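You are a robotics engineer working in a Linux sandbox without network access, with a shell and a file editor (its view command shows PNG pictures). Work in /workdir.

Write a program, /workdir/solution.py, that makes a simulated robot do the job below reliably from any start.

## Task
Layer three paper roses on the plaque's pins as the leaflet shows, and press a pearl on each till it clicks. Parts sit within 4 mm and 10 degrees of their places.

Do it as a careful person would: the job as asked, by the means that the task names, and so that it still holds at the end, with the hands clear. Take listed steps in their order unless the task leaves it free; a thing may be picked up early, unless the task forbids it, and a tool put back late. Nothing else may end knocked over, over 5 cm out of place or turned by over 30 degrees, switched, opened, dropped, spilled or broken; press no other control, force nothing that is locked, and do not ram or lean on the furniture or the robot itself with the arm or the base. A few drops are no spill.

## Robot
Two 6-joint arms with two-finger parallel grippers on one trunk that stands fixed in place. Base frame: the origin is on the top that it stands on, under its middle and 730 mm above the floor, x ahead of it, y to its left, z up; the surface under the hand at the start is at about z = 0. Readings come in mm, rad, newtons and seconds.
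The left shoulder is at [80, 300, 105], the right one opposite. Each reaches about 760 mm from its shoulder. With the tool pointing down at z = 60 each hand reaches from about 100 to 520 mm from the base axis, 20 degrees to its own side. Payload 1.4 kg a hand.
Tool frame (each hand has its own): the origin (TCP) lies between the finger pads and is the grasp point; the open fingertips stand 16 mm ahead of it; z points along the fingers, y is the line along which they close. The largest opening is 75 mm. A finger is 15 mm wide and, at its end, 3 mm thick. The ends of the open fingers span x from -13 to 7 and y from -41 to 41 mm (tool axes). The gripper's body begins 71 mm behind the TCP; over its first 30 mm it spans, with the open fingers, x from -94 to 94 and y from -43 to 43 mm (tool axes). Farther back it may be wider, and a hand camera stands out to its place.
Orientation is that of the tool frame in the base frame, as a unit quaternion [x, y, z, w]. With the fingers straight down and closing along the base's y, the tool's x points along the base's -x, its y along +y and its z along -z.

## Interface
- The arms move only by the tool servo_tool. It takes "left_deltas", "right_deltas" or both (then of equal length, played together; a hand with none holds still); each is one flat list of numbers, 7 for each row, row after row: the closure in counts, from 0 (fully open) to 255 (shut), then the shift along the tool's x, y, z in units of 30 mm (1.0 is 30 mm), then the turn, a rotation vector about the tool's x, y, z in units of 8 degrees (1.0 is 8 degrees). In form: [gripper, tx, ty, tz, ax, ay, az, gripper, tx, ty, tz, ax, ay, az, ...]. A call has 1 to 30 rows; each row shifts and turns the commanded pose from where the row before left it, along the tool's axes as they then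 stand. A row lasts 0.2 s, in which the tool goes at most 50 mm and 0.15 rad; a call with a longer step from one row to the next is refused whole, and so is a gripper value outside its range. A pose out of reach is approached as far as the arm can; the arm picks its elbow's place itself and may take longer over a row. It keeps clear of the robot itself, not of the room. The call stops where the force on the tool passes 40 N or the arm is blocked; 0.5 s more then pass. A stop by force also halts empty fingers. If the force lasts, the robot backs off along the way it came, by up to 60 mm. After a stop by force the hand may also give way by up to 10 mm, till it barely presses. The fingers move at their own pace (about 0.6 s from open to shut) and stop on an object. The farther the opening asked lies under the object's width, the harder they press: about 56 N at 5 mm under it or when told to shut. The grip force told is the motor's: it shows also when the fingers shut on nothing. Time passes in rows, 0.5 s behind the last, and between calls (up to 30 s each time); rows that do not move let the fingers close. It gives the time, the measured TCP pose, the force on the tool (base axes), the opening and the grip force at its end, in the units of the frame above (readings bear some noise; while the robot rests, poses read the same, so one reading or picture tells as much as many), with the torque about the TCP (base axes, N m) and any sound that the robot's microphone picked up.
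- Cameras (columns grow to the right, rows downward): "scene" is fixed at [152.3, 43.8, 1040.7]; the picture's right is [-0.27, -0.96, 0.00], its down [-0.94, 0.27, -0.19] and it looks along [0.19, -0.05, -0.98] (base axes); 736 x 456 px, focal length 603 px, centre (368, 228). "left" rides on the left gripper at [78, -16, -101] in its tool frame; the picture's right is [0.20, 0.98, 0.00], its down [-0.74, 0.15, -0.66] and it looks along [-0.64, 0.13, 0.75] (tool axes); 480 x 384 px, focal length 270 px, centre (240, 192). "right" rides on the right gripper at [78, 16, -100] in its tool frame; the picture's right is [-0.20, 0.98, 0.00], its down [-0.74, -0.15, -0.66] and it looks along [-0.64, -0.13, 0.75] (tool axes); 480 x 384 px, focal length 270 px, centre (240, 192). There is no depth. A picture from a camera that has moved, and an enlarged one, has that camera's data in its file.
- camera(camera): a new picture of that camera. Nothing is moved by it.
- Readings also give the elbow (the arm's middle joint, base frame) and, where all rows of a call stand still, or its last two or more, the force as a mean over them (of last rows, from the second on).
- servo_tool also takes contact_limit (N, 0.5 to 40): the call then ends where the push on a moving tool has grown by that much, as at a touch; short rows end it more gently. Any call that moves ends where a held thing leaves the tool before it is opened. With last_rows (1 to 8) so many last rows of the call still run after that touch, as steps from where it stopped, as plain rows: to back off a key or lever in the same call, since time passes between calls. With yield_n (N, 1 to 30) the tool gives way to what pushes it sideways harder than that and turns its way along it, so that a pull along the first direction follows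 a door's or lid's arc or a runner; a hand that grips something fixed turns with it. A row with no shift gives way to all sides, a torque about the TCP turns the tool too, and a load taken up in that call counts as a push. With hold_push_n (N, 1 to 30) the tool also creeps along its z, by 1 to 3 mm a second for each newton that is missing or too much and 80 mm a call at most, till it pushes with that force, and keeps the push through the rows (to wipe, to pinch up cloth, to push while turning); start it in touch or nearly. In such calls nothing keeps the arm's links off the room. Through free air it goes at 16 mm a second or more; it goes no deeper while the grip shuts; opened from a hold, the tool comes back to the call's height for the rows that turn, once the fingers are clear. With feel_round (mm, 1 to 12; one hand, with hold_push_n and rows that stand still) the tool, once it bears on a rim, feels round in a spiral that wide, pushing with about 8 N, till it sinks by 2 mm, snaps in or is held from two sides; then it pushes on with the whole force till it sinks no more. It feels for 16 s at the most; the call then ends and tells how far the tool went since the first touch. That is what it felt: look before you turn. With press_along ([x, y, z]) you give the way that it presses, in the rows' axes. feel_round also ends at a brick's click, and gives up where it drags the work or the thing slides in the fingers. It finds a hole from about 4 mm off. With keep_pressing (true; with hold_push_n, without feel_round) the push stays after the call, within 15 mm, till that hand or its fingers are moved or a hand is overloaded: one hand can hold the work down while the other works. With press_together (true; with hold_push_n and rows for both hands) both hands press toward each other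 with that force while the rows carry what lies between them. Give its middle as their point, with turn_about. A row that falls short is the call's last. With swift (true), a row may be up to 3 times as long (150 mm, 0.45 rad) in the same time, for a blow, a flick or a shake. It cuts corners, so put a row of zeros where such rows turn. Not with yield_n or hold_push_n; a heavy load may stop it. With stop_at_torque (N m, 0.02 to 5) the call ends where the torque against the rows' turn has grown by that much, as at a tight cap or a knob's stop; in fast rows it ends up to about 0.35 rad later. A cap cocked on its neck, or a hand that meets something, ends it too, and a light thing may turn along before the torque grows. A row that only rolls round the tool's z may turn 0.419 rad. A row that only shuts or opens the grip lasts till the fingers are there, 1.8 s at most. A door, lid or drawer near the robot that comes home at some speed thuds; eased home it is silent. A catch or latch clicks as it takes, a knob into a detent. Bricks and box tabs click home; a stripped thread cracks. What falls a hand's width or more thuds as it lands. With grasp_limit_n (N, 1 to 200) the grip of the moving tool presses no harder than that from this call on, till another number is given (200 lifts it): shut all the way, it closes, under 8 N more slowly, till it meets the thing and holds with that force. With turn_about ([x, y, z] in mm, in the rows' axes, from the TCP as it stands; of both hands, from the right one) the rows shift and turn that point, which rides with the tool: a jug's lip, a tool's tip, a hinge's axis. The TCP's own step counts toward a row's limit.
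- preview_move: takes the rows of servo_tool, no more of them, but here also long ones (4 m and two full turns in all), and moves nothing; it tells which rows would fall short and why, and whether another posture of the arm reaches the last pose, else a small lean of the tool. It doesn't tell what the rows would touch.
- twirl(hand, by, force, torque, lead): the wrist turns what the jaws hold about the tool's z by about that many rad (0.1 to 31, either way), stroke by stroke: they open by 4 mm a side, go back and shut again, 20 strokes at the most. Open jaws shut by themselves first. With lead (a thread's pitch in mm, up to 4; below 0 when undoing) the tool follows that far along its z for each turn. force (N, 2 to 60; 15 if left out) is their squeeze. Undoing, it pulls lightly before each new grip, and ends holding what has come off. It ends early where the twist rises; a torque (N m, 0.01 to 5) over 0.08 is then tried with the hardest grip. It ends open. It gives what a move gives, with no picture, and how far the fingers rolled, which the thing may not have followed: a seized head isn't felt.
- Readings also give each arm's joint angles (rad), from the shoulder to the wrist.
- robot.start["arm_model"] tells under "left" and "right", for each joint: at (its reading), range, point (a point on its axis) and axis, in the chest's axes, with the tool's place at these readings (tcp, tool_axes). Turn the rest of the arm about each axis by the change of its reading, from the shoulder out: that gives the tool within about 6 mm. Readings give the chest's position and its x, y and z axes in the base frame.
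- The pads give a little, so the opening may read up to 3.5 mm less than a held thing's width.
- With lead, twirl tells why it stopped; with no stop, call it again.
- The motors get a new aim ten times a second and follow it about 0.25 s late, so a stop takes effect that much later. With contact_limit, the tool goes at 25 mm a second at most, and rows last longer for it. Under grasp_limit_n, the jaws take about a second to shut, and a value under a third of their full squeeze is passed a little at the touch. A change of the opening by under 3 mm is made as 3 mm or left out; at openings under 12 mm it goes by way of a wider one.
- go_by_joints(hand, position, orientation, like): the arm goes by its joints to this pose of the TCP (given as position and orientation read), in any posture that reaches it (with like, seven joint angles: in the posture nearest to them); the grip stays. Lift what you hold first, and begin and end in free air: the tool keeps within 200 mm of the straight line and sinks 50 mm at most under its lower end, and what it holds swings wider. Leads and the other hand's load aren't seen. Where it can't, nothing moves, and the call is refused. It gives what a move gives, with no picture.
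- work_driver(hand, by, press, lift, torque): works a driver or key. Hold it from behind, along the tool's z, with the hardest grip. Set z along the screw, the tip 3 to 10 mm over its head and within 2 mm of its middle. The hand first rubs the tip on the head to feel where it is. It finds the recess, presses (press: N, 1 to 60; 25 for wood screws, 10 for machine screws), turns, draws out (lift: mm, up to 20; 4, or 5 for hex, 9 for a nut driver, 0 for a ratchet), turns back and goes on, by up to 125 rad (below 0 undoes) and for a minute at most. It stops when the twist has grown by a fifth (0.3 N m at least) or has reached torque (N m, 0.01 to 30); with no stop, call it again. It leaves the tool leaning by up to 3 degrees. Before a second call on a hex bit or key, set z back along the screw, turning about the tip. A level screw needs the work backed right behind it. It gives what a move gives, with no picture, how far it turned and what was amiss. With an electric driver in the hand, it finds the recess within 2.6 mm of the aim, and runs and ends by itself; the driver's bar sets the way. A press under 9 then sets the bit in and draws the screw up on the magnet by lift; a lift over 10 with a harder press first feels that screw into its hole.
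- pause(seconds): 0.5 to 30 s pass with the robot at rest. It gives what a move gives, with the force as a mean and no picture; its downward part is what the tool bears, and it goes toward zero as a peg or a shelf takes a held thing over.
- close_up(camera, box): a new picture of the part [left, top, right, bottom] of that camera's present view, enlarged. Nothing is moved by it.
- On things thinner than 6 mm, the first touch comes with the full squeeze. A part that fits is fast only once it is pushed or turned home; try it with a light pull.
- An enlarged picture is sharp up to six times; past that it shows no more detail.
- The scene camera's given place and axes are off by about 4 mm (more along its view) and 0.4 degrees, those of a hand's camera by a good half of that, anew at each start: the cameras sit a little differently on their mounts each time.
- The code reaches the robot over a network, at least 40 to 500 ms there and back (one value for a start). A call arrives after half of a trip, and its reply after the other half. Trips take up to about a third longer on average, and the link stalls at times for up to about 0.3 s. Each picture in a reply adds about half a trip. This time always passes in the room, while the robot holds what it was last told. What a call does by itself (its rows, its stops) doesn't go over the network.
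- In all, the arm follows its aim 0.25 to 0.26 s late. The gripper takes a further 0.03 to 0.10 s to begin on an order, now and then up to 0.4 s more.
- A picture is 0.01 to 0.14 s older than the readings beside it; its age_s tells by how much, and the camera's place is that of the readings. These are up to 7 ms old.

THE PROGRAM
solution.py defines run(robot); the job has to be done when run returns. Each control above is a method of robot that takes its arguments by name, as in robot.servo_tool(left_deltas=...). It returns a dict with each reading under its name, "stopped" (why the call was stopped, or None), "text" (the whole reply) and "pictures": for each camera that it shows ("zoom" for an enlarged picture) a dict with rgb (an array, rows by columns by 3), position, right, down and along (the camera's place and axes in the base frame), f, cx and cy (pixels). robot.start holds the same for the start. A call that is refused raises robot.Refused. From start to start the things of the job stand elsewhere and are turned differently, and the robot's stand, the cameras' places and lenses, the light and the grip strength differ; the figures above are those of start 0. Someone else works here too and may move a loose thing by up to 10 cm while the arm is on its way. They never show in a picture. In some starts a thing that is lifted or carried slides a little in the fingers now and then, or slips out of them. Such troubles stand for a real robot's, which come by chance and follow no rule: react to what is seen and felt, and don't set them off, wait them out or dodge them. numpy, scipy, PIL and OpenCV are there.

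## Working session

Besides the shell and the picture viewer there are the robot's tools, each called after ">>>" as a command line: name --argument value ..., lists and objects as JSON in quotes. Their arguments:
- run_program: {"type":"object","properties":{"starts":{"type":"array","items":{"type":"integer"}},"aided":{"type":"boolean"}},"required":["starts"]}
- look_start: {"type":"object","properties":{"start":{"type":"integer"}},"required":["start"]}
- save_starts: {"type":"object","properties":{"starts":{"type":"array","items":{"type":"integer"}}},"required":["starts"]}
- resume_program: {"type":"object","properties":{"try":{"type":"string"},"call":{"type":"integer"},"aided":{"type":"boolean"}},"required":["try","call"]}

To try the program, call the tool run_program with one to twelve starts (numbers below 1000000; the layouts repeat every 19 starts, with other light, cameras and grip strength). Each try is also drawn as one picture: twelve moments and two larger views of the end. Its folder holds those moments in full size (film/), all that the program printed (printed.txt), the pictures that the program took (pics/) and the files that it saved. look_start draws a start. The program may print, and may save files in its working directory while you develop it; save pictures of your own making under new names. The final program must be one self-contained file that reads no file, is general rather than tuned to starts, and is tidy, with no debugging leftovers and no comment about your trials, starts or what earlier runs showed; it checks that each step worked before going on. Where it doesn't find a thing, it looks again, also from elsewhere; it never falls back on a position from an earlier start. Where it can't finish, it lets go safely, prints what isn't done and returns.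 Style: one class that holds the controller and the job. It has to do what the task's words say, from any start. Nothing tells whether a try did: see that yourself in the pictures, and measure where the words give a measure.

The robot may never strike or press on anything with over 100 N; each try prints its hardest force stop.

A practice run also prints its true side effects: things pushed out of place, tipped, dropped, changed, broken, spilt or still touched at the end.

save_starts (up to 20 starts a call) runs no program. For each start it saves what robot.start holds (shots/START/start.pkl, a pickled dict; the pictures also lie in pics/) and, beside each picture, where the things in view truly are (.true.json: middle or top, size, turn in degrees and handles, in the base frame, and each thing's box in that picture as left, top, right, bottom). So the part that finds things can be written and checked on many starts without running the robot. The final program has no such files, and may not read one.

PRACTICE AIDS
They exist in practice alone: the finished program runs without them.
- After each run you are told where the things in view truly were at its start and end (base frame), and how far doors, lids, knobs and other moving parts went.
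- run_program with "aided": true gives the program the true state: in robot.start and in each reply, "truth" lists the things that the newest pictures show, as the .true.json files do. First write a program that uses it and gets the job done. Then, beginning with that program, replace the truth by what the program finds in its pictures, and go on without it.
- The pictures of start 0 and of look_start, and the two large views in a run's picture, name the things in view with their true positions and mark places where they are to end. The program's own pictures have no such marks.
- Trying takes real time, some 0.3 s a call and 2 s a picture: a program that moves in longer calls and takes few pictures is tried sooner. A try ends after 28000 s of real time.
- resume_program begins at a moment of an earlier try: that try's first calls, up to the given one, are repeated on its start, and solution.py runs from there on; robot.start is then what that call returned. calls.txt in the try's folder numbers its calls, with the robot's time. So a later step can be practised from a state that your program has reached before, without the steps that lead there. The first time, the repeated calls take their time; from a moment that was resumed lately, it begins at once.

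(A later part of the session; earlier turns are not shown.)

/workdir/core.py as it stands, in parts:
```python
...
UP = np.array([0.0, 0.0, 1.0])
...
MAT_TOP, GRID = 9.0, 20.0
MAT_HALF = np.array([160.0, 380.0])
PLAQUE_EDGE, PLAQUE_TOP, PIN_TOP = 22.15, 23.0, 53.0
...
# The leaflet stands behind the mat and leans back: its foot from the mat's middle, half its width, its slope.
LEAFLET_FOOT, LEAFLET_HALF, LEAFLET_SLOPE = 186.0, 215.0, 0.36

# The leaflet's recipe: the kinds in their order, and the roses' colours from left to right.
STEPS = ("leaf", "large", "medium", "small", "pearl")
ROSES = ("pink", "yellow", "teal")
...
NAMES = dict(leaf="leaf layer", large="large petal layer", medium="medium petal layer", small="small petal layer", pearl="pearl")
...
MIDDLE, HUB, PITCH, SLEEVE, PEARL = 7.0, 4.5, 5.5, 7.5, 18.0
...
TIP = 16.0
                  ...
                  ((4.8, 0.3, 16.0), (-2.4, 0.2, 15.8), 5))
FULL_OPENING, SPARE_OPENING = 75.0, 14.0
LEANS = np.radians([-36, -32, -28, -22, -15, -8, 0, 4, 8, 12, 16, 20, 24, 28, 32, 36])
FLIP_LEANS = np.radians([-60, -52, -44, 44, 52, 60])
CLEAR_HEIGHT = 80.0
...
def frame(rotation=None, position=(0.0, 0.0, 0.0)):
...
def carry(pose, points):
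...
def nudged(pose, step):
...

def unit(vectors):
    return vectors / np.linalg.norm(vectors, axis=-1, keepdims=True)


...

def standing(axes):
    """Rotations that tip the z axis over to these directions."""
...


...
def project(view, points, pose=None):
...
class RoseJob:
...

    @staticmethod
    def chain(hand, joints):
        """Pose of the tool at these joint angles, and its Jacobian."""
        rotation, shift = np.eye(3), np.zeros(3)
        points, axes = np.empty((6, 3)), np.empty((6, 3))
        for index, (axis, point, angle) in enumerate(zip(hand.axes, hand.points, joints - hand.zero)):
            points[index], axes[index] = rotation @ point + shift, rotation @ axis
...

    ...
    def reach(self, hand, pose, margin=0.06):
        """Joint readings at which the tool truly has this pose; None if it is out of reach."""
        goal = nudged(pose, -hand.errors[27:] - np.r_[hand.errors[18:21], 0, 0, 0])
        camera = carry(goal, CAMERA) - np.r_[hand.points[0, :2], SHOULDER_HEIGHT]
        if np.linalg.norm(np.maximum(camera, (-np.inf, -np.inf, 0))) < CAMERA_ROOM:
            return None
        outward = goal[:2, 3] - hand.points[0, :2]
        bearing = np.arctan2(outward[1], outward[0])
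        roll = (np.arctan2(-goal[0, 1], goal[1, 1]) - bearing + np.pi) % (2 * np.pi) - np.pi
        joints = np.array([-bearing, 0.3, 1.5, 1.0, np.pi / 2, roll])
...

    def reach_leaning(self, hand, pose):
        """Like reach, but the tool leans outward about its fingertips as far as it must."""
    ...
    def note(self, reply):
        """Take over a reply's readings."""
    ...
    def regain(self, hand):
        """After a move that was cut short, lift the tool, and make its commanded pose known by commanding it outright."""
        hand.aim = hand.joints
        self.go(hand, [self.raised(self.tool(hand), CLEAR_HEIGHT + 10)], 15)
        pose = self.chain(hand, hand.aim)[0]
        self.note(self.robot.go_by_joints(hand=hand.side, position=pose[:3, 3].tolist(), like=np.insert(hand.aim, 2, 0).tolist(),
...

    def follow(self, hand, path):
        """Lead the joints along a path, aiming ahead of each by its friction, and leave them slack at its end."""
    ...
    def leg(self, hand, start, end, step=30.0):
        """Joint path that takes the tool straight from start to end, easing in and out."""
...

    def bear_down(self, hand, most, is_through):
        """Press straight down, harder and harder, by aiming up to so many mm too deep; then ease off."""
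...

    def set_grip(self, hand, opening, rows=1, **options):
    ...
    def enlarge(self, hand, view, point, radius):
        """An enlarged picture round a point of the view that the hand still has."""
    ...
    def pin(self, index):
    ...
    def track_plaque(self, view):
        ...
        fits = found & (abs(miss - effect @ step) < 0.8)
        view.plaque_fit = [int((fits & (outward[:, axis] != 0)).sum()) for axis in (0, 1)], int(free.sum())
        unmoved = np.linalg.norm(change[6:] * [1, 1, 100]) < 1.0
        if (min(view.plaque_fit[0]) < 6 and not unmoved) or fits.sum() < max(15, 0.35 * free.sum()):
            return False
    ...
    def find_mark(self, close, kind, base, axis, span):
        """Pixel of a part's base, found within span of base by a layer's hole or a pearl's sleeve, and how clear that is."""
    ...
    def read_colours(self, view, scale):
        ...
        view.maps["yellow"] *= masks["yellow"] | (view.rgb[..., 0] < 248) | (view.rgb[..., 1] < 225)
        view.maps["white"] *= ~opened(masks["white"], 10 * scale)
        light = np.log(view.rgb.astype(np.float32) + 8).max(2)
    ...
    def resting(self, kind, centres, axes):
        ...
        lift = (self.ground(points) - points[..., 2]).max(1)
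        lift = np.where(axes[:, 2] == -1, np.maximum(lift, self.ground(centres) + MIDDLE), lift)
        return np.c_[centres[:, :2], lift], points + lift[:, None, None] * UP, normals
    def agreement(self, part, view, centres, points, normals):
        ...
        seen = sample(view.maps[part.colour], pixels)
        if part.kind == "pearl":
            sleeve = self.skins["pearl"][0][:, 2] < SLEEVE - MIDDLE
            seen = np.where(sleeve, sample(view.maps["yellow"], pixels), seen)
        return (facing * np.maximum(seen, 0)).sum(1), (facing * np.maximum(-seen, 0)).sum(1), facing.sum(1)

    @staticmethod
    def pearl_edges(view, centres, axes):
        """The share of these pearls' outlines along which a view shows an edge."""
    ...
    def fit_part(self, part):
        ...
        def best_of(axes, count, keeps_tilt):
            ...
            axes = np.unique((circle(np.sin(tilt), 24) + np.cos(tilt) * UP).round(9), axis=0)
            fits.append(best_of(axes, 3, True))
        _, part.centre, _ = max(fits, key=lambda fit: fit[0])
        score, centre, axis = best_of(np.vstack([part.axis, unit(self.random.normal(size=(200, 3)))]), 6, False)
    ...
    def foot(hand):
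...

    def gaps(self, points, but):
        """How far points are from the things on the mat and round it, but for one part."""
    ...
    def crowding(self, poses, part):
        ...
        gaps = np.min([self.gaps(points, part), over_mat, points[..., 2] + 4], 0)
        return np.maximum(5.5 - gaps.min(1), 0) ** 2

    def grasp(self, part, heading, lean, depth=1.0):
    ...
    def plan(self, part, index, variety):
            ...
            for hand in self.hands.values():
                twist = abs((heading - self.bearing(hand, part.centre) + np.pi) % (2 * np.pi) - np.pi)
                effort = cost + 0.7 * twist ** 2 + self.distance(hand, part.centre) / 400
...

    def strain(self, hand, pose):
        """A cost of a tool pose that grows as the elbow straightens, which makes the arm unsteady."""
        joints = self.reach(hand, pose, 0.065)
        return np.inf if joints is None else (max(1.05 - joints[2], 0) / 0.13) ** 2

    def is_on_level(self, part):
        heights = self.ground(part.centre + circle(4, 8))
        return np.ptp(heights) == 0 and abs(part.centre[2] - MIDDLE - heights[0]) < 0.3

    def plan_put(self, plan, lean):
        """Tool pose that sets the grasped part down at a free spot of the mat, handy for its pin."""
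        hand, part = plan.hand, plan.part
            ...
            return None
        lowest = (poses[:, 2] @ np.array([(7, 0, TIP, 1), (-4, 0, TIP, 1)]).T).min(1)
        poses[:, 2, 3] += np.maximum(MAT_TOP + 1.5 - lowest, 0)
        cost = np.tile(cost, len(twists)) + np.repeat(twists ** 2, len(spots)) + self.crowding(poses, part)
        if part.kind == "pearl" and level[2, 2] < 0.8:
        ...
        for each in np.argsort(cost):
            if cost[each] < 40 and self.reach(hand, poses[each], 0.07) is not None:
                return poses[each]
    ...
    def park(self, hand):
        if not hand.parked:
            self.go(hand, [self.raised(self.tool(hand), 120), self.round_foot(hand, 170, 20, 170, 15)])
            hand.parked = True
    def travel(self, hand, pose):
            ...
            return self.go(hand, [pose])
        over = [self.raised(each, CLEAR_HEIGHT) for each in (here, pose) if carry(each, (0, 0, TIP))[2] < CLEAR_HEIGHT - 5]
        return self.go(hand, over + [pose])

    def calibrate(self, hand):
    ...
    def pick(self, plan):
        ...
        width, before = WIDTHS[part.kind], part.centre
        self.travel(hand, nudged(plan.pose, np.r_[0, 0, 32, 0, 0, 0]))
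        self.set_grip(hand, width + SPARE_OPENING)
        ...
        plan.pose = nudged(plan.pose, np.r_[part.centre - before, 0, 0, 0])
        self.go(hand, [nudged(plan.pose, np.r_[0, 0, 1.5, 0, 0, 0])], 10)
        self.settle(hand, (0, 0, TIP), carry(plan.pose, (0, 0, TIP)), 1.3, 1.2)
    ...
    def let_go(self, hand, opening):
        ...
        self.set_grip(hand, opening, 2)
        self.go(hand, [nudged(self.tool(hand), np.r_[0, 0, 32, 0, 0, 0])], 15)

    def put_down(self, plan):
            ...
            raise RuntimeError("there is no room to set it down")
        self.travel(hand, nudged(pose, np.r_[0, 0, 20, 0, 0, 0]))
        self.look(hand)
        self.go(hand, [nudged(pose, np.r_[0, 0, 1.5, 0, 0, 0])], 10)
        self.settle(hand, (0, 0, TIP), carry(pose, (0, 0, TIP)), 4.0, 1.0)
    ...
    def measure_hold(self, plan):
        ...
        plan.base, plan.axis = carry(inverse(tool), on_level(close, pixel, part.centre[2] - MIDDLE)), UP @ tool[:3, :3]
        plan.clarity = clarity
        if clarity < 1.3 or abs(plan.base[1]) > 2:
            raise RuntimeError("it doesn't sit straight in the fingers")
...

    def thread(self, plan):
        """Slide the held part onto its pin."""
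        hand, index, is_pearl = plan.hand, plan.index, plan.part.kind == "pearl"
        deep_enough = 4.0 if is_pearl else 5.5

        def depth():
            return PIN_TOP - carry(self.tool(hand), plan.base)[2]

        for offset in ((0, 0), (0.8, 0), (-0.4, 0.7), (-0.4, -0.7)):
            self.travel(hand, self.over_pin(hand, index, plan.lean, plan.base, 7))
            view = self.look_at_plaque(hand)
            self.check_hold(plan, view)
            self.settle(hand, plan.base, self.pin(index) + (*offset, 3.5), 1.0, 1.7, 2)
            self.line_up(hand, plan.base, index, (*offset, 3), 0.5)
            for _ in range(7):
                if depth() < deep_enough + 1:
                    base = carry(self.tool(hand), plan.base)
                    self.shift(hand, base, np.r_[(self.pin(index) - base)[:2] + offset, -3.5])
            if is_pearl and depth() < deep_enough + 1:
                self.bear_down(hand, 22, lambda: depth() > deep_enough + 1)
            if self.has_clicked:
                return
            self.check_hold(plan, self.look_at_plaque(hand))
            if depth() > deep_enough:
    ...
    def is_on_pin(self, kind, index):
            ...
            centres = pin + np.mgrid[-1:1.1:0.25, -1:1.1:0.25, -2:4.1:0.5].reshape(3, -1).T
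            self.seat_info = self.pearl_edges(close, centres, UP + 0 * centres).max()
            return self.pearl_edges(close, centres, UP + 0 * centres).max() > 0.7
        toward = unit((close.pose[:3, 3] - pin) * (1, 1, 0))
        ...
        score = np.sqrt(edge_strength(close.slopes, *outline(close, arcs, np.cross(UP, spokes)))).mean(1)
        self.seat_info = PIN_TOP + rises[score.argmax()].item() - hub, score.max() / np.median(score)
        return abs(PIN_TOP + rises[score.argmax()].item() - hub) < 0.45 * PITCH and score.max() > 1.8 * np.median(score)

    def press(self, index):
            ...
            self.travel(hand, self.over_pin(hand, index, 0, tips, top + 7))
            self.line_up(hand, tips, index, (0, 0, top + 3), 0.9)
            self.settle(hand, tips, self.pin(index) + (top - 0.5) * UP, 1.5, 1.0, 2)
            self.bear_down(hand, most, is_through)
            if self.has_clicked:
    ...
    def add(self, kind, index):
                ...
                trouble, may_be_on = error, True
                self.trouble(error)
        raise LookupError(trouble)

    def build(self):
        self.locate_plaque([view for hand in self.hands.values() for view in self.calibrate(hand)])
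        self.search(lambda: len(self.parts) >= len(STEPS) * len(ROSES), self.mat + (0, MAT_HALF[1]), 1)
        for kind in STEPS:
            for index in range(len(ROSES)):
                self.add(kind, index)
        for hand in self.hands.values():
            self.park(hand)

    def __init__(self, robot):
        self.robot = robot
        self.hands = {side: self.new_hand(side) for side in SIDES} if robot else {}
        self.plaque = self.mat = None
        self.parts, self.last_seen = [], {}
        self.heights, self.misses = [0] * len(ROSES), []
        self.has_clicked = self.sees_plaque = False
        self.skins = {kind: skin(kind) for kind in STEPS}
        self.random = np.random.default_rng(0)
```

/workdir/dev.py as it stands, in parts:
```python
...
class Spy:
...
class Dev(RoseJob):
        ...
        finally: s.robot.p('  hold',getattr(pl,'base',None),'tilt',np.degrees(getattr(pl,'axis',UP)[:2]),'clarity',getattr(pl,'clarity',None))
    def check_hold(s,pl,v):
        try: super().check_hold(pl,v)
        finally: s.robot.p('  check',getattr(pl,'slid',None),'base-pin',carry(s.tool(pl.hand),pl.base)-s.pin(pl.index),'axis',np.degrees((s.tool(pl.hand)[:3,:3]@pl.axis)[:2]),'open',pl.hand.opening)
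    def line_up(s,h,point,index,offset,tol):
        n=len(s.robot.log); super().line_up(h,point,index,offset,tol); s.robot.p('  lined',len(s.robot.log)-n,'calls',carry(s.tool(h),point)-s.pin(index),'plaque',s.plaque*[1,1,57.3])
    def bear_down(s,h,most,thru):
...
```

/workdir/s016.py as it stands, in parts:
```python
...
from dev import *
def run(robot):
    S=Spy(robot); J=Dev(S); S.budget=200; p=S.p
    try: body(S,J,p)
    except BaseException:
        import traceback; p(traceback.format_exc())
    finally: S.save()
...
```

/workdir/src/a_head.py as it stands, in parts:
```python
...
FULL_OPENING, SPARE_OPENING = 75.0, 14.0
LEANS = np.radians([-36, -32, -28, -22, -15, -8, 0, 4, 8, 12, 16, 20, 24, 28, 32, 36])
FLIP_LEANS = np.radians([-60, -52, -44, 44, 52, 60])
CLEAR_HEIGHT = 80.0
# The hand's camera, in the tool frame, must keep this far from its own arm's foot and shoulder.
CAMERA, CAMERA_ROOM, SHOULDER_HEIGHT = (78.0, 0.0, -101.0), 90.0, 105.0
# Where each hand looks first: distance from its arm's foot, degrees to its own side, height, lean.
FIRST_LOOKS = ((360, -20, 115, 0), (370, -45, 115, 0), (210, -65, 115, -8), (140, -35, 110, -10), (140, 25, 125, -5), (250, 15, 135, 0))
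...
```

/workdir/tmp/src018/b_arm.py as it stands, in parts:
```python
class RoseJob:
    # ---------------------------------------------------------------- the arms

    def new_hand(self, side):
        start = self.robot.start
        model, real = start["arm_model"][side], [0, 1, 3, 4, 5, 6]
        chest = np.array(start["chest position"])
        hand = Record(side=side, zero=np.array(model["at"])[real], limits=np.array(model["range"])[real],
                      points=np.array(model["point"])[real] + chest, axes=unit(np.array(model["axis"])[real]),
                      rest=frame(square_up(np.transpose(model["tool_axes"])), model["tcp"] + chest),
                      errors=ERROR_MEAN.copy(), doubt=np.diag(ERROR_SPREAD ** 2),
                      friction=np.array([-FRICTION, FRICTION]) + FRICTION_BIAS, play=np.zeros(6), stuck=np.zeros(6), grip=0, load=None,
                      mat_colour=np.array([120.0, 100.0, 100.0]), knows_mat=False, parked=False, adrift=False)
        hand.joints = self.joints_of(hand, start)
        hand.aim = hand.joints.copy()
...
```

```bash
cd /workdir && grep -h TROUBLE runs/01[78]_start?/out.txt runs/018_start1?/out.txt | sed 's/^\[[^]]*\] //' | sort | uniq -c | sort -rn | head -30; grep -c "put_down$" runs/018*/out.txt; cat rp.py | head -30; python t58.py | cut -c1-200 | tail -60
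```

```text
     18 TROUBLE RuntimeError('a pose is out of reach') ['regain', 'go']
      9 TROUBLE RuntimeError('it has slid in the fingers') ['thread', 'check_hold', 'check_hold']
      7 TROUBLE RuntimeError('a pose is out of reach') ['pick', 'pick', 'travel', 'go']
      3 TROUBLE RuntimeError("it doesn't go on its pin") ['thread']
      1 TROUBLE RuntimeError('stopped in row 4 (left hand): the held thing left the tool; the commanded pose is now the measured one') ['thread', 'shift', 'follow', 'play_aims']
      1 TROUBLE RuntimeError("the arm hasn't followed") ['put_down', 'put_down', 'settle', 'shift', 'follow']
      1 TROUBLE RuntimeError("the arm can't get there") ['pick', 'pick', 'travel', 'go', 'follow', 'play_aims']
      1 TROUBLE RuntimeError("the arm can't get there") ['pick', 'pick', 'go', 'follow', 'play_aims']
runs/018_start1/out.txt:6
runs/018_start10/out.txt:8
runs/018_start11/out.txt:8
runs/018_start2/out.txt:11
runs/018_start4/out.txt:8
runs/018_start5/out.txt:10
runs/018_start6/out.txt:4
runs/018_start7/out.txt:10
runs/018_start9/out.txt:7
runs/018_start900/out.txt:0
runs/018_start901/out.txt:0
runs/018_start903/out.txt:1
from dev import *
from lm import *
class Replay:
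    class Refused(Exception): pass
    def __init__(s,log): s.log=log; s.i=0; s.start=log[0][2]; s.tag=None
    def __getattr__(s,n):
        def f(**k):
            s.i+=1
            assert s.log[s.i][0]==n,(s.i,n,s.log[s.i][0])
            return s.log[s.i][2]
        return f
1.06 018_start2 321 large left 428 8 16 [-1.65  1.11  4.67] [ 0.21 -0.91  3.95] [-0.16  0.35] [ 0.55  0.23 -8.35] 
1.06 018_start5 843 pearl left 423 4 16 [ 0.76 -0.74 11.31] [0.49 0.19 2.91] [-0.   -0.05] [-0.16 -0.08 -6.83] 
1.07 017_start5 332 medium right 419 8 15 [ 1.23 -1.53 11.88] [0.16 0.19 3.07] [ 0.17 -0.06] [ 0.04  0.15 -7.07] 
1.07 018_start1 132 leaf right 429 4 9 [ 0.13 -0.53 10.55] [-0.05 -0.37  1.78] [0.06 0.31] [ 0.05 -0.28 -7.1 ] 
1.07 018_start1 734 pearl right 428 4 16 [ 0.12  1.44 11.  ] [1.64 1.1  3.17] [ 0.02 -0.02] [-0.06  0.09 -5.52] 
1.07 018_start2 138 leaf right 453 16 16 [0.06 0.43 8.96] [-0.26 -1.35 -0.74] [0.12 0.15] [ 1.16  0.91 -6.69] 
1.07 018_start5 132 leaf right 420 8 7 [-1.14 -1.38  5.77] [-0.04 -0.15  2.93] [0.06 0.04] [ 1.04  1.02 -6.46] 
1.07 018_start5 591 small left 423 4 11 [1.11 0.4  4.36] [ 0.46 -0.19  2.54] [-0.02 -0.02] [-0.1  -0.9  -8.57] 
1.07 018_start7 301 large left 450 16 5 [ 1.92 -0.86  2.59] [ 0.58 -0.16  2.7 ] [-0.23 -0.02] [ 1.26 -0.04 -2.65] BAD
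1.07 018_start7 319 large left 449 16 5 [ 0.98 -0.83  2.91] [-0.19  0.66  2.91] [-0.26 -0.01] [ 0.85  1.   -2.56] BAD
1.08 018_start1 437 medium right 428 4 3 [ 0.39  1.72 12.32] [ 0.01 -0.12  4.31] [0.08 0.03] [-0.47 -0.6  -6.59] 
1.08 018_start1 562 small right 430 4 11 [-0.57 -0.93  4.46] [0.03 0.04 3.2 ] [-0.01  0.05] [ 0.64  0.59 -7.37] 
1.08 018_start5 319 medium right 419 8 5 [-1.65 -0.68 12.95] [-0.2   0.05  2.94] [0.14 0.12] [-0.21 -0.06 -7.87] 
1.09 017_start0 752 pearl left 385 0 7 [-0.28 -0.24 -6.45] [ 0.06 -0.06 14.16] None None BAD
1.09 017_start0 831 pearl right 400 0 16 [ 0.26 -0.83 -6.4 ] [ 0.48  0.15 13.43] None None BAD
1.09 017_start3 211 leaf right 397 0 3 [-1.   -0.11 11.56] [0.34 0.34 4.4 ] [0.07 0.02] [-1.37 -0.62 -1.58] BAD
1.09 018_start11 463 medium left 395 0 7 [-0.75  0.54 10.24] [-0.08 -0.42  4.37] [-0.08  0.05] [ -0.47  -0.04 -10.62] 
1.09 018_start11 815 pearl left 393 0 3 [-1.53  0.83  9.74] [-0.17 -0.3   4.32] [ 0.08 -0.06] [-0.    0.03 -5.52] 
1.09 018_start7 334 large left 449 16 3 [ 0.04 -0.16  2.22] [-0.58 -0.72  2.26] [-0.22  0.05] [ 0.5  -1.   -3.05] BAD
1.09 018_start9 96 leaf left 401 0 5 [-2.    0.71 10.14] [ 0.18 -0.42  1.71] [-0.22  0.19] [ -0.51   0.05 -11.26] 
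1.1 018_start11 281 large left 393 0 1 [-0.43  0.8   9.35] [-0.09  0.2   4.18] [-0.06  0.2 ] [-0.37  0.2  -9.89] 
1.1 018_start7 283 large left 449 16 16 [0.87 1.27 8.7 ] [-0.9  -0.22  1.41] [-0.23  0.03] [ 0.99  0.17 -2.66] BAD
1.11 017_start0 729 pearl left 385 0 5 [-0.28 -1.09 13.54] [-0.27 -0.22  3.68] [0.18 0.05] [-0.28 -0.24 -6.45] 
1.11 017_start3 226 leaf right 397 0 1 [-1.62 -0.93  0.63] [0.41 0.1  3.35] [-0.02  0.1 ] [ -0.08   0.09 -11.38] 
1.11 017_start3 529 small right 396 0 3 [-0.89 -0.75  7.11] [-0.27  0.21  1.32] [ 0.   -0.06] [ 0.14  0.25 -8.57] 
1.11 017_start8 449 medium left 393 0 3 [-1.43 -0.55  6.8 ] [0.33 0.14 2.81] [-0.06  0.32] [ 1.99 -1.7  -1.63] BAD
1.11 017_start8 472 medium left 393 0 9 [-1.22  0.48  0.27] [0.56 0.09 1.37] [-0.11  0.27] [ 1.25  0.17 -8.52] 
1.11 018_start7 150 leaf right 387 0 16 [ 0.69  1.56 12.08] [0.08 0.76 2.98] [-0.1   0.31] [ 0.93 -0.26 -7.35] 
1.11 018_start7 833 pearl right 385 0 3 [-0.9   0.8  12.13] [-0.38 -0.29  3.54] [-0.07 -0.03] [ 0.02 -0.56 -6.29] 
1.12 017_start0 261 large left 386 0 7 [-1.26 -1.03  5.28] [-0.06 -0.    4.51] [-0.07 -0.19] [  0.15  -0.35 -10.25] 
1.12 017_start0 805 pearl right 398 0 9 [-0.48 -1.3   9.59] [ 0.03 -0.19  3.63] [-0.07 -0.08] [ 0.26 -0.83 -6.4 ] 
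1.12 018_start2 172 leaf right 394 4 11 [0.04 0.14 9.71] [ 0.01 -0.23  3.89] [0.06 0.07] [ 0.48  0.07 -7.27] 
1.12 018_start2 280 large left 388 0 9 [ 0.41  0.38 12.28] [ 0.45 -0.19  2.55] [-0.14  0.29] [ -0.01   0.58 -10.3 ] 
1.12 018_start9 131 leaf right 383 0 9 [-0.31  1.    8.13] [-0.27  0.02  2.37] [ 0.11 -0.05] [ 0.13  0.38 -8.43] 
1.12 018_start9 683 pearl right 381 0 1 [ 0.19  0.61 12.12] [0.18 0.07 4.02] [-0.13  0.01] [-0.14  0.03 -6.46] 
1.13 017_start0 316 large right 400 0 9 [ 0.57 -0.52  8.65] [-0.1   0.24  3.54] [-0.09 -0.07] [ 0.84 -0.88 -8.09] 
1.13 017_start0 543 small left 385 0 9 [-0.64 -0.26  4.75] [ 0.14 -0.26  3.25] [-0.    0.03] [ 0.21 -0.59 -6.57] 
1.13 018_start9 389 medium right 381 0 15 [ 0.91  1.2  10.69] [-0.14 -0.23  2.2 ] [0.15 0.01] [ 0.17  0.36 -7.41] 
1.14 017_start0 410 medium left 384 0 5 [ 0.17 -1.46 10.84] [ 0.19 -0.11  3.06] [ 0.01 -0.02] [ 0.06 -0.35 -6.77] 
1.14 018_start2 533 small left 385 0 9 [-1.98  0.47  4.52] [-0.02  0.16  2.83] [0.21 0.1 ] [ 1.05 -0.45 -9.  ] 
1.14 018_start7 109 leaf left 390 4 3 [ 0.62  0.73 11.63] [-0.47  0.13  1.34] [-0.23  0.1 ] [ 0.21 -0.17 -7.72] 
1.18 017_start3 687 pearl left 390 0 5 [ 0.15 -0.17 -6.1 ] [ 0.05  0.38 14.09] None None BAD
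1.33 017_start8 865 pearl left 358 0 9 [-0.09  0.25 -6.6 ] [ 0.09 -0.36 15.27] None None BAD
1.33 018_start4 508 small left 367 0 5 [0.97 0.81 7.49] [-0.39 -0.26  2.36] [0.02 0.01] [ 0.25  0.02 -5.23] BAD
1.34 018_start10 423 medium right 351 0 1 [ 0.7  -1.65  9.49] [ 0.25 -0.39  4.05] [-0.04  0.02] [ 2.24  2.17 -0.98] BAD
1.35 018_start2 748 pearl left 385 8 11 [-0.87 -2.78  9.37] [ 0.34 -0.17  2.72] [ 0.05 -0.03] [-0.12 -0.39 -4.24] BAD
1.35 018_start4 529 small left 368 0 7 [ 1.78 -0.2   4.66] [ 1.06 -0.33  4.3 ] [ 0.01 -0.05] [ 0.96 -0.95 -5.32] BAD
1.35 018_start4 546 small left 367 0 3 [1.53 0.79 6.4 ] [-0.82  0.88  1.83] [-0.   -0.02] [ 0.12  0.16 -5.2 ] BAD
1.35 018_start4 563 small left 368 0 3 [2.23 0.77 6.19] [-0.45 -0.53  2.18] [0.02 0.  ] [ 0.02 -0.87 -5.21] BAD
1.38 018_start5 468 small left 367 0 3 [-1.85  0.46  2.52] [ 0.15 -0.08  2.28] [0.01 0.09] [-0.12 -0.23 -5.07] BAD
1.38 018_start5 498 small left 365 0 1 [-1.57 -0.98  4.16] [-0.5   0.26  4.2 ] [-0.11  0.4 ] [-0.62  0.46 -4.92] BAD
1.39 018_start5 483 small left 366 0 1 [-0.47  0.28  4.55] [ 0.46 -0.33  4.39] [-0.04  0.21] [-0.02  0.18 -5.07] BAD
1.4 018_start5 515 small left 366 0 3 [-0.28 -0.81  6.51] [-0.23 -0.93  2.62] [-0.08  0.4 ] [-0.7  -0.48 -5.08] BAD
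1.45 017_start0 684 pearl left 332 0 16 [-0.18 -0.09 -5.94] [-1.07 -0.11 15.23] None None BAD
1.5 017_start3 599 pearl left 337 0 3 [-0.31 -0.09 -6.36] [ 0.33  0.08 15.01] None None BAD
1.59 017_start8 780 pearl left 312 4 5 [ 0.33 -0.18 -6.29] [ 0.1   0.07 13.61] None None BAD
1.79 017_start3 351 medium left 334 12 1 [-0.53 -0.    1.54] [0.04 0.01 3.95] [-0.33  0.62] [-0.55  0.28 -7.22] BAD
2.05 018_start6 288 large left 226 0 1 [-0.54  1.09  4.53] [0.33 0.   4.29] [0.01 2.11] [-1.13  1.16 -6.49] BAD
2.05 018_start6 326 large left 226 0 3 [0.35 0.17 6.43] [ 0.34 -0.25  2.59] None None BAD
206
```

```bash
cd /workdir && cp -r src tmp/src019 && python - <<'EOF'
import re
def sub(f,a,b,n=1):
    s=open('src/'+f).read(); assert s.count(a)>=1,(f,a); assert n is None or s.count(a)==n,(f,a,s.count(a)); open('src/'+f,'w').write(s.replace(a,b))
# --- head
sub('a_head.py',"""LEANS = np.radians([-36, -32, -28, -22, -15, -8, 0, 4, 8, 12, 16, 20, 24, 28, 32, 36])
FLIP_LEANS = np.radians([-60, -52, -44, 44, 52, 60])
CLEAR_HEIGHT = 80.0
# The hand's camera, in the tool frame, must keep this far from its own arm's foot and shoulder.
CAMERA, CAMERA_ROOM, SHOULDER_HEIGHT = (78.0, 0.0, -101.0), 90.0, 105.0
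""","""# Leans of the tool from straight down: to take and set down parts, and to turn over one that lies on its face.
LEANS = np.radians([-40, -36, -32, -28, -22, -15, -8, 0, 4, 8, 12, 16, 20, 24, 28, 32, 36, 40])
FLIP_LEANS = np.radians([-60, 60])
CLEAR_HEIGHT, SHOULDER_HEIGHT = 80.0, 105.0
""")
sub('a_head.py',"""class RoseJob:
    # ---------------------------------------------------------------- the arms
""" if False else "class RoseJob:\n","""class RoseJob:
    \"\"\"The controller of the two arms, and the job.\"\"\"

    def __init__(self, robot):
        self.robot = robot
        self.hands = {side: self.new_hand(side) for side in SIDES if robot}  # DEV:self.hands = {side: self.new_hand(side) for side in SIDES}
        self.mat = self.plaque = None
        self.parts, self.last_seen, self.misses = [], {}, []
        self.heights = [0] * len(ROSES)
        self.has_clicked = self.sees_plaque = False
        self.skins = {kind: skin(kind) for kind in STEPS}
        self.random = np.random.default_rng(0)

""") if 'class RoseJob:' in open('src/a_head.py').read() else None
EOF
grep -n "class RoseJob" src/*.py; tail -5 src/a_head.py; head -5 src/b_arm.py
```

```text
src/b_arm.py:1:class RoseJob:
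    pixels = project(view, points, pose)
    along = unit(project(view, points + 0.01 * unit(tangents), pose) - pixels + 1e-9)
    return pixels, along[..., ::-1] * [1, -1]


class RoseJob:
    # ---------------------------------------------------------------- the arms

    def new_hand(self, side):
        start = self.robot.start
```

```bash
cd /workdir && cat > ed.py <<'EOF'
def sub(f,a,b,n=1):
    s=open('/workdir/src/'+f).read(); assert s.count(a)==n,(f,a,s.count(a)); open('/workdir/src/'+f,'w').write(s.replace(a,b))
def method(f,name,text):
    import re
    s=open('/workdir/src/'+f).read()
    m=re.search(r'(    @staticmethod\n)?    def '+name+r'\(.*?(?=\n\n    (?:def |@static|# ----)|\n*\Z)',s,re.S); assert m,name
    open('/workdir/src/'+f,'w').write(s[:m.start()]+text.strip('\n')+s[m.end():])
EOF
python - <<'EOF'
from ed import *
import os
os.remove('src/y_tmp.py')
sub('a_head.py',"CLEAR_HEIGHT, SHOULDER_HEIGHT = 80.0, 105.0\n","CLEAR_HEIGHT, SHOULDER_HEIGHT = 80.0, 105.0\n")
sub('a_head.py',"FULL_OPENING, SPARE_OPENING = 75.0, 14.0\n","FULL_OPENING, SPARE_OPENING = 75.0, 14.0\nCAMERA = (78.0, 0.0, -101.0)\n")
sub('a_head.py','''def standing(axes):''','''def wrapped(angle):
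    return (angle + np.pi) % (2 * np.pi) - np.pi


def standing(axes):''')
sub('b_arm.py',"class RoseJob:\n",'''class RoseJob:
    """The controller of the two arms, and the job."""

    def __init__(self, robot):
        self.robot = robot
        self.hands = {side: self.new_hand(side) for side in SIDES if robot}  # DEV: self.hands = {side: self.new_hand(side) for side in SIDES}
        self.mat = self.plaque = None
        self.parts, self.last_seen, self.misses = [], {}, []
        self.heights = [0] * len(ROSES)
        self.has_clicked = self.sees_plaque = False
        self.skins = {kind: skin(kind) for kind in STEPS}
        self.random = np.random.default_rng(0)

''')
sub('b_arm.py','''        camera = carry(goal, CAMERA) - np.r_[hand.points[0, :2], SHOULDER_HEIGHT]
        if np.linalg.norm(np.maximum(camera, (-np.inf, -np.inf, 0))) < CAMERA_ROOM:
            return None
''','')
sub('b_arm.py',"roll = (np.arctan2(-goal[0, 1], goal[1, 1]) - bearing + np.pi) % (2 * np.pi) - np.pi","roll = wrapped(np.arctan2(-goal[0, 1], goal[1, 1]) - bearing)")
sub('b_arm.py',"        self.go(hand, [self.raised(self.tool(hand), CLEAR_HEIGHT + 10)], 15)\n","        self.go(hand, [], 15, max(CLEAR_HEIGHT + 10 - self.lowest(self.tool(hand)), 10))\n")
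method('b_arm.py','go','''
    def go(self, hand, poses, step=30.0, rise=0.0):
        """Take the tool straight through these true poses. First it rises: by the shoulder alone where it can't go straight up."""
        path = [hand.joints]
        if rise > 5:
            joints = self.reach_leaning(hand, lifted(self.tool(hand), rise))
            path += self.leg(hand, hand.joints, self.by_shoulder(hand, rise) if joints is None else joints, step)
        for pose in poses:
            joints = self.reach_leaning(hand, pose)
            if joints is None:
                raise RuntimeError("a pose is out of reach")
            path += self.leg(hand, path[-1], joints, step)
        self.follow(hand, path[1:])

    def levers(self, hand, place):
        """How each joint moves a place that rides with the tool."""
        jacobian = self.chain(hand, hand.joints)[1]
        return jacobian[:3] + np.cross(jacobian[3:].T, place - self.tool(hand)[:3, 3]).T

    def by_shoulder(self, hand, rise):
        """Joint angles at which the shoulder alone has raised the tool so far."""
        return hand.joints + np.eye(6)[1] * rise / self.chain(hand, hand.joints)[1][2, 1]
''')
method('b_arm.py','shift','''
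    def shift(self, hand, place, by, leeway=0.7):
        """Shift a place that rides with the tool a little, by two wrist joints and, beyond its leeway, the shoulder."""
        lever, change = self.levers(hand, place), np.zeros(6)
        change[[1, 3, 4]] = np.linalg.solve(lever[:, [1, 3, 4]], by)
        change[abs(change) * np.linalg.norm(lever, axis=0) < [1, leeway, 1, 0.25, 0.25, 1]] = 0
        self.follow(hand, [hand.joints + change])
''')
sub('a_head.py','''def unit(vectors):''','''def lifted(pose, rise):
    return frame(pose[:3, :3], pose[:3, 3] + rise * UP)


def unit(vectors):''')
# parts
sub('d_parts.py',"axes[:, 2] == -1","axes[:, 2] < -0.9")
sub('d_parts.py','''        view.maps["white"] *= ~''','''        view.maps["pink"] *= masks["pink"] | (view.rgb[..., 0] < 248)
        view.maps["white"] *= ~''')
sub('d_parts.py','''            fits.append(best_of(axes, 3, True))
''','''            score, centre, axis = best_of(axes, 3, True)
            fits.append((score - width * len(part.sightings) * (tilt > 0 and part.kind != "pearl"), centre, axis))
''')
sub('d_parts.py','''        if part.kind == "pearl":
            edges = self.pearl_edges(close, part.centre[None], part.axis[None])[0]
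            fits = borne > 0.15 and edges > 0.7
        else:
            edges, fits = 0, borne > 0.77
        part.quality = judged, borne, spill, edges  # DEV
''','''        if part.kind == "pearl":
            fits = borne > 0.15 and self.pearl_edges(close, part.centre[None], part.axis[None])[0] > 0.7
        else:
            fits = borne > 0.77
        part.quality = judged, borne, spill, part.kind == "pearl" and self.pearl_edges(close, part.centre[None], part.axis[None])[0]  # DEV
''')
sub('c_see.py','''        view.plaque_fit = [int((fits & (outward[:, axis] != 0)).sum()) for axis in (0, 1)], int(free.sum())
        unmoved''','''        fewest = min((fits & (outward[:, axis] != 0)).sum() for axis in (0, 1))
        view.plaque_fit = int(fewest), int(fits.sum()), int(free.sum())  # DEV
        unmoved''')
sub('c_see.py',"min(view.plaque_fit[0]) < 6","fewest < 6")
s=open('src/d_hole.py').read(); open('src/d_hole.py','w').write('\n'+s)
# plan
sub('e_plan.py','''    def gaps(self, points, but):''','''    def lowest(self, pose):
        """Height of the gripper's lowest point at a tool pose."""
        return carry(pose, self.gripper_points(0))[:, 2].min()

    def gaps(self, points, but):''')
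sub('e_plan.py','''        return np.maximum(5.5 - gaps.min(1), 0) ** 2
''','''        beside_mat = np.minimum(self.mat[1] - MAT_HALF[1] - 20 - points[..., 1], CLUTTER_HEIGHT) - points[..., 2]
        return np.maximum(5.5 - gaps.min(1), 0) ** 2 + np.clip(beside_mat.max(1), 0, 30) / 3
''')
sub('a_head.py','''LEAFLET_FOOT, LEAFLET_HALF, LEAFLET_SLOPE = 186.0, 215.0, 0.36
''','''LEAFLET_FOOT, LEAFLET_HALF, LEAFLET_SLOPE = 186.0, 215.0, 0.36
# Other things, up to this high, lie beyond the mat's right end.
CLUTTER_HEIGHT = 110.0
''')
sub('e_plan.py',"twist = abs((heading - self.bearing(hand, part.centre) + np.pi) % (2 * np.pi) - np.pi)","twist = wrapped(heading - self.bearing(hand, part.centre))")
method('e_plan.py','strain','''
    def strain(self, hand, pose):
        """A cost of a tool pose: endless out of reach or too near the arm's own foot, and high where a straight elbow is unsteady."""
        camera, tips = carry(pose, [CAMERA, (0, 0, TIP)])
        room = np.hypot(self.distance(hand, camera), max(camera[2] - SHOULDER_HEIGHT, 0))
        twist = wrapped(np.arctan2(-pose[0, 1], pose[1, 1]) - self.bearing(hand, tips))
        if room < (130 if camera[2] < 80 else 112) or self.distance(hand, tips) < 100 + 65 * min(twist ** 2, 1):
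            return np.inf
        joints = self.reach(hand, pose, 0.065)
        return np.inf if joints is None else (max(1.05 - joints[2], 0) / 0.05) ** 2
''')
sub('e_plan.py','''        lowest = (poses[:, 2] @ np.array([(7, 0, TIP, 1), (-4, 0, TIP, 1)]).T).min(1)
        poses[:, 2, 3] += np.maximum(MAT_TOP + 1.5 - lowest, 0)
''','''        poses[:, 2, 3] += max(MAT_TOP + 1.5 - self.lowest(poses[0]), 0)
''')
sub('e_plan.py',"self.reach(hand, poses[each], 0.07) is not None:","self.strain(hand, poses[each]) < 16:")
# round
sub('f_round.py','''    @staticmethod
    def raised(pose, height):
        """A tool pose, lifted so that the fingertips are at least at this height."""
        return nudged(pose, np.r_[0, 0, max(height - carry(pose, (0, 0, TIP))[2], 0), 0, 0, 0])

''','')
sub('f_round.py',"self.go(hand, [self.raised(self.tool(hand), 120), self.round_foot(hand, 170, 20, 170, 15)])","self.go(hand, [self.round_foot(hand, 170, 20, 170, 15)], rise=120 - self.lowest(self.tool(hand)))")
sub('f_round.py','''        over = [self.raised(each, CLEAR_HEIGHT) for each in (here, pose) if carry(each, (0, 0, TIP))[2] < CLEAR_HEIGHT - 5]
        return self.go(hand, over + [pose])
''','''        rise, fall = (CLEAR_HEIGHT - self.lowest(each) for each in (here, pose))
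        return self.go(hand, [lifted(pose, fall)] * int(fall > 5) + [pose], rise=rise)
''')
# hold
sub('g_hold.py',"nudged(plan.pose, np.r_[0, 0, 32, 0, 0, 0])","lifted(plan.pose, 32)")
sub('g_hold.py',"nudged(plan.pose, np.r_[0, 0, 1.5, 0, 0, 0])","lifted(plan.pose, 1.5)")
sub('g_hold.py',"self.go(hand, [nudged(self.tool(hand), np.r_[0, 0, 32, 0, 0, 0])], 15)","self.go(hand, [], 15, 32)")
sub('g_hold.py',"nudged(pose, np.r_[0, 0, 20, 0, 0, 0])","lifted(pose, 20)")
sub('g_hold.py',"nudged(pose, np.r_[0, 0, 1.5, 0, 0, 0])","lifted(pose, 1.5)")
sub('g_hold.py',"        plan.clarity = clarity\n","        plan.clarity = clarity  # DEV\n")
method('g_hold.py','check_hold','''
    def slide(self, plan, view):
        """How far the held part has slid in the fingers."""
        tool = self.tool(plan.hand)
        base = carry(tool, plan.base)
        close = self.enlarge(plan.hand, view, base + HUB * UP, 15)
        pixel = self.find_mark(close, plan.part.kind, base, tool[:3, :3] @ plan.axis, 3.5)[0]
        plan.slid = (pixel - project(close, base)) / close.scale  # DEV
        return np.linalg.norm(pixel - project(close, base)) / close.scale
''')
method('g_hold.py','line_up','''
    def line_up(self, hand, point, index, offset, gap, tolerance):
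        """By eye, bring a point of the tool a gap above an offset from a pin's tip, on the arc that the shoulder lowers it along."""
        for count in range(14):
            self.look_at_plaque(hand)
            place = carry(self.tool(hand), point)
            miss, arc = self.pin(index) + offset - place, self.levers(hand, place)[:, 1]
            if np.linalg.norm(miss - arc / arc[2] * miss[2]) < tolerance * (1 + count / 12) and abs(miss[2] + gap) < 2.5:
                break
            self.shift(hand, place, miss + arc / arc[2] * gap, 2.2)

    def sink(self, hand, point, height):
        """Lower a point of the tool to a height by the shoulder alone, but don't push on where it stalls."""
        heights = [np.inf, np.inf, carry(self.tool(hand), point)[2]]
        while heights[-1] > height and heights[-1] < heights[-3] - 1.0:
            self.follow(hand, [self.by_shoulder(hand, -np.clip(heights[-1] - height + 1, 2.5, 4.0))])
            heights.append(carry(self.tool(hand), point)[2])
''')
method('g_hold.py','thread','''
    def thread(self, plan):
        """Slide the held part onto its pin."""
        hand, index, is_pearl = plan.hand, plan.index, plan.part.kind == "pearl"
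        wanted, enough = (5.0, 4.0) if is_pearl else (6.5, 4.5)

        def depth():
            return PIN_TOP - carry(self.tool(hand), plan.base)[2]

        for outward in (0.0, 1.0, -1.0):
            self.travel(hand, self.over_pin(hand, index, plan.lean, plan.base, 8))
            if self.slide(plan, self.look_at_plaque(hand)) > 0.7:
                raise RuntimeError("it has slid in the fingers")
            offset = np.r_[outward * unit(self.pin(index)[:2] - self.foot(hand)), -2.5]
            self.settle(hand, plan.base, self.pin(index) + offset + 7.5 * UP, 1.5, 2.5, 2)
            self.line_up(hand, plan.base, index, offset, 7.0, 0.45)
            self.sink(hand, plan.base, PIN_TOP - wanted)
            if is_pearl and depth() < wanted:
                self.bear_down(hand, 22, lambda: depth() > wanted)
            if self.has_clicked or (self.slide(plan, self.look_at_plaque(hand)) < 1.2 and depth() > enough):
                return
        raise RuntimeError("it doesn't go on its pin")
''')
sub('g_hold.py',"            self.seat_info = self.pearl_edges(close, centres, UP + 0 * centres).max()\n","            self.seat_info = self.pearl_edges(close, centres, UP + 0 * centres).max()  # DEV\n")
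sub('g_hold.py',"score.max() / np.median(score)\n        return","score.max() / np.median(score)  # DEV\n        return")
sub('g_hold.py',"self.line_up(hand, tips, index, (0, 0, top + 3), 0.9)\n            self.settle(hand, tips, self.pin(index) + (top - 0.5) * UP, 1.5, 1.0, 2)\n","self.line_up(hand, tips, index, top * UP, 4.0, 0.8)\n            self.settle(hand, tips, self.pin(index) + (top - 0.5) * UP, 1.5, 1.0, 2)\n")
# job
sub('h_job.py',"                self.trouble(error)\n","                self.trouble(error)  # DEV\n")
method('h_job.py','build','''
    def build(self):
        """Go through the leaflet's steps; a rose for which one fails gets no further parts."""
        self.locate_plaque([view for hand in self.hands.values() for view in self.calibrate(hand)])
        self.search(lambda: len(self.parts) >= len(STEPS) * len(ROSES), self.mat + (0, MAT_HALF[1]), 1)
        for step, kind in enumerate(STEPS):
            for index, colour in enumerate(ROSES):
                try:
                    if self.heights[index] == step:
                        self.add(kind, index)
                except LookupError as error:
                    print(f"Giving up the {NAMES[kind]} of the {colour} rose: {error}.")

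    def withdraw(self, hand):
        """Set down what a hand still holds, and take it clear of the work."""
        try:
            self.free(hand)
            self.park(hand)
        except (RuntimeError, self.robot.Refused) as error:
            print(f"The {hand.side} hand lets go where it is: {error}.")
            self.robot.servo_tool(**{hand.side + "_deltas": [0] * 7 * 4})

    def run(self):
        try:
            self.build()
        except (RuntimeError, self.robot.Refused) as error:
            print(f"Giving up: {error}.")
        for hand in sorted(self.hands.values(), key=lambda hand: hand.parked):
            self.withdraw(hand)
        for colour, count in zip(ROSES, self.heights):
            missing = ", ".join(NAMES[kind] for kind in STEPS[count:])
            print(f"Not done on the {colour} rose: {missing}." if missing else f"The {colour} rose is done.")
''')
method('h_job.py','recover','''
    def free(self, hand):
        """Get a hand under control and empty after a step that failed."""
        plan = hand.load
        if plan:
            self.last_seen[plan.part.kind, plan.part.colour] = self.tool(hand)[:3, 3]
            self.note(self.robot.pause(seconds=0.8))
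            if self.has_clicked or hand.opening < plan.width - 5:
                hand.load = None
                self.set_grip(hand, plan.width + 8, 4)
        if hand.adrift:
            self.regain(hand)
        if hand.load:
            self.put_down(plan)

    def recover(self):
        for hand in self.hands.values():
            self.free(hand)
        if not self.sees_plaque:
            self.locate_plaque()
''')
open('src/z_tail.py','w').write('''

def run(robot):
    RoseJob(robot).run()
''')
EOF
cat > build.sh <<'EOF'
cd /workdir; cat src/[a-y]_*.py > core.py
cat src/[a-z]_*.py | python -c "
import sys,re
out=[]
for l in sys.stdin.read().split('\n'):
    m=re.match(r'( *).*# DEV: (.*)',l)
    if m: out.append(m.group(1)+m.group(2))
    elif not l.endswith('# DEV'): out.append(l)
open('final.py','w').write('\n'.join(out))"
EOF
for f in src/*.py; do tail -c1 $f | xxd -p | grep -q 0a || echo >> $f; done
python - <<'EOF'
s=open('/workdir/dev.py').read()
s=s.replace('''    def check_hold(s,pl,v):
        try: super().check_hold(pl,v)''','''    def slide(s,pl,v):
        try: return super().slide(pl,v)''')
s=s.replace("def line_up(s,h,point,index,offset,tol):","def line_up(s,h,point,index,offset,gap,tol):").replace("super().line_up(h,point,index,offset,tol)","super().line_up(h,point,index,offset,gap,tol)")
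s=s.replace("    def bear_down(","""    def sink(s,h,point,height):
        n=len(s.robot.log); super().sink(h,point,height); s.robot.p('  sunk',len(s.robot.log)-n,'calls',carry(s.tool(h),point)[2]-height)
    def bear_down(""")
open('/workdir/dev.py','w').write(s)
EOF
sh build.sh; python -m pyflakes final.py 2>&1 | head; python -c "import final"; grep -n "DEV\|raised" final.py; wc -l final.py; awk 'length>140' final.py | wc -l; python t41.py | cut -c1-120 | awk 'NR%3==0' | head -50
```

```text
python3.13: No module named pyflakes
439:        """Joint angles at which the shoulder alone has raised the tool so far."""
1511 final.py
1
0 598 inspect True pearl white [433.8 107.4  15.9] tilt 90 az -162 n1 q[0.98 0.96 0.   0.9 ]
0 620 inspect True pearl white [337.7 233.4  16. ] tilt 90 az -142 n1 q[0.99 0.5  0.   0.88]
0 696 inspect True pearl white [460.2 155.6  16. ] tilt 90 az 164 n1 q[0.98 0.92 0.   0.88]
0 766 inspect True pearl white [ 352.8 -122.1   16. ] tilt 90 az -60 n1 q[0.99 0.87 0.   0.88]
3 37 observe False pearl white [409.7 156.8  16. ] tilt 0 az 0 n1 q[1.   0.   0.   0.71]
3 544 inspect True pearl white [341.7 264.4  16. ] tilt 90 az 68 n1 q[1.   0.85 0.   0.86]
3 560 observe False pearl white [340.1 234.8  16. ] tilt 0 az 0 n1 q[0.99 0.82 0.   0.69]
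3 613 observe True pearl white [419.2 107.4  15.9] tilt 90 az -28 n1 q[1.   0.91 0.   0.91]
3 633 inspect True pearl white [345.2 236.8  16. ] tilt 90 az 67 n1 q[1.   0.86 0.   0.89]
3 700 inspect True pearl white [520.   39.2  16. ] tilt 90 az 71 n1 q[0.99 0.98 0.   0.89]
3 719 inspect True pearl white [ 295.1 -110.9   16. ] tilt 90 az 109 n1 q[0.98 0.95 0.   0.9 ]
5 37 observe True pearl white [356.6 198.7  15.9] tilt 90 az 48 n1 q[0.88 0.95 0.   0.9 ]
8 55 observe False pearl white [434.5 174.9  15.9] tilt 90 az 6 n1 q[1.   0.63 0.5  0.77]
8 506 observe False pearl white [269.2 -52.9  15.9] tilt 90 az -48 n1 q[1.   0.   0.   0.72]
8 679 inspect False pearl white [269.9   7.1  27.3] tilt 90 az -148 n1 q[1.   0.63 0.   0.47]
8 704 inspect False pearl white [270.1   4.2  27.4] tilt 90 az 146 n1 q[1.   0.68 0.   0.47]
8 722 inspect False pearl white [270.    3.6  25.8] tilt 90 az 165 n1 q[1.   0.68 0.   0.54]
8 748 observe True pearl white [316.6 293.6  16. ] tilt 0 az 0 n1 q[0.99 0.73 0.   0.88]
8 792 inspect True pearl white [443.7  37.2  15.9] tilt 90 az -87 n1 q[0.91 0.34 0.   0.82]
8 806 inspect True pearl white [537.  253.1  15.9] tilt 90 az 152 n1 q[0.98 0.86 0.   0.89]
8 897 observe True pearl white [443.6  37.4  15.9] tilt 90 az -87 n1 q[0.98 0.92 0.   0.91]
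8 913 inspect True pearl white [443.9  37.3  15.9] tilt 90 az -87 n1 q[0.91 0.34 0.   0.83]
8 929 observe True pearl white [443.7  37.3  15.9] tilt 90 az -87 n1 q[0.99 0.94 0.   0.9 ]
8 945 inspect True pearl white [443.8  37.2  15.9] tilt 90 az -87 n1 q[0.92 0.39 0.   0.83]
8 956 inspect True pearl white [443.9  37.5  15.9] tilt 90 az -87 n1 q[0.98 0.3  0.   0.81]
8 970 observe True pearl white [443.8  37.4  15.9] tilt 90 az -85 n1 q[0.99 0.94 0.   0.91]
8 981 observe True pearl white [443.8  37.2  15.9] tilt 90 az -87 n1 q[0.99 0.94 0.   0.9 ]bash: xxd: command not found
bash: xxd: command not found
bash: xxd: command not found
bash: xxd: command not found
bash: xxd: command not found
bash: xxd: command not found
bash: xxd: command not found
bash: xxd: command not found
bash: xxd: command not found
bash: xxd: command not found
```

```bash
cd /workdir && python - <<'EOF'
import glob
for f in sorted(glob.glob('src/*.py')):
    s=open(f).read().strip('\n')+'\n'
    if not f.endswith('a_head.py'): s=('\n\n' if f[4] in 'bz' else '\n')+s
    open(f,'w').write(s)
EOF
sh build.sh
mkdir -p tmp/old && cat tmp/src018/[a-y]_*.py > tmp/old/core.py
cat > t59.py <<'EOF'
import sys,importlib.util
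from dev import *
from lm import *
import core
spec=importlib.util.spec_from_file_location('old','tmp/old/core.py'); old=importlib.util.module_from_spec(spec); spec.loader.exec_module(old)
for run in sys.argv[1:]:
    L=load(run)
    for i in range(len(L)):
        if L[i][0]=='close_up':
            V=L[i][1]['view']
            if (V['why']=='inspect' and L[i][1]['tag'][0]=='pearl') or (V['why']=='observe' and V['scale']>5.5):
                J,v=getview(L,i); J.read_colours(v,v.scale)
                if (v.maps['white']>0).mean()<0.002 and V['why']=='observe': continue
                O=old.RoseJob(None); O.mat,O.plaque,O.heights=J.mat,J.plaque,J.heights
                res=[]
                for K in (J,O):
                    t=time.time(); p=Record(kind='pearl',colour='white',centre=v.point,axis=UP,sightings=[v]); K.fit_part(p); ok=K.is_borne_out(p,v); res.append((ok,p,time.time()-t))
                a,b=res
                diff=a[0]!=b[0] or (a[0] and (np.linalg.norm(a[1].centre-b[1].centre)>0.8 or a[1].axis@b[1].axis<0.97))
                print(run,i,V['why'],*(('DIFF',a[0],desc(a[1]),'| old',b[0],desc(b[1])) if diff else ('same',a[0],round(a[2],2),round(b[2],2))))
EOF
(python t59.py 018_start1 018_start2 018_start4 018_start5 017_start3 > tmp/o1.txt & python t59.py 018_start7 018_start9 018_start10 018_start11 017_start0 > tmp/o2.txt; wait); cat tmp/o1.txt tmp/o2.txt | grep DIFF; cat tmp/o1.txt tmp/o2.txt | grep -c "same True";cat tmp/o1.txt tmp/o2.txt | grep -c "same False"; tail -3 tmp/o1.txt
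```

```text
018_start2 836 observe DIFF True pearl white [ 289.8 -114.    16. ] tilt 0 az 180 n1 q[0.98 0.7  0.   0.88] | old True pearl white [ 286.6 -116.    18. ] tilt 53 az 34 n1 q[0.97 0.64 0.   0.84]
017_start3 560 observe DIFF False pearl white [340.1 234.8  16. ] tilt 0 az 0 n1 q[0.99 0.82 0.   0.69] | old True pearl white [340.8 234.9  16. ] tilt 0 az 0 n1 q[0.98 0.87 0.   0.77]
018_start7 933 observe DIFF True pearl white [264.4 109.1  16. ] tilt 0 az 0 n1 q[0.99 0.16 0.   0.89] | old True pearl white [264.  109.9  19.8] tilt 150 az -43 n1 q[0.43 0.27 0.   0.87]
018_start10 63 observe DIFF True pearl white [ 572.2 -273.6    6.9] tilt 90 az 166 n1 q[0.98 0.76 0.   0.89] | old True pearl white [ 570.5 -272.9    9.4] tilt 120 az 177 n1 q[0.95 0.83 0.   0.89]
018_start10 688 inspect DIFF True pearl white [ 572.5 -272.9    6.9] tilt 90 az 174 n1 q[0.99 0.77 0.06 0.74] | old True pearl white [ 570.4 -272.6    9.8] tilt 124 az 179 n1 q[0.99 0.82 0.   0.91]
139
24
017_start3 719 inspect same True 0.24 0.19
017_start3 731 observe same True 0.21 0.19
017_start3 735 inspect same True 0.23 0.2
```

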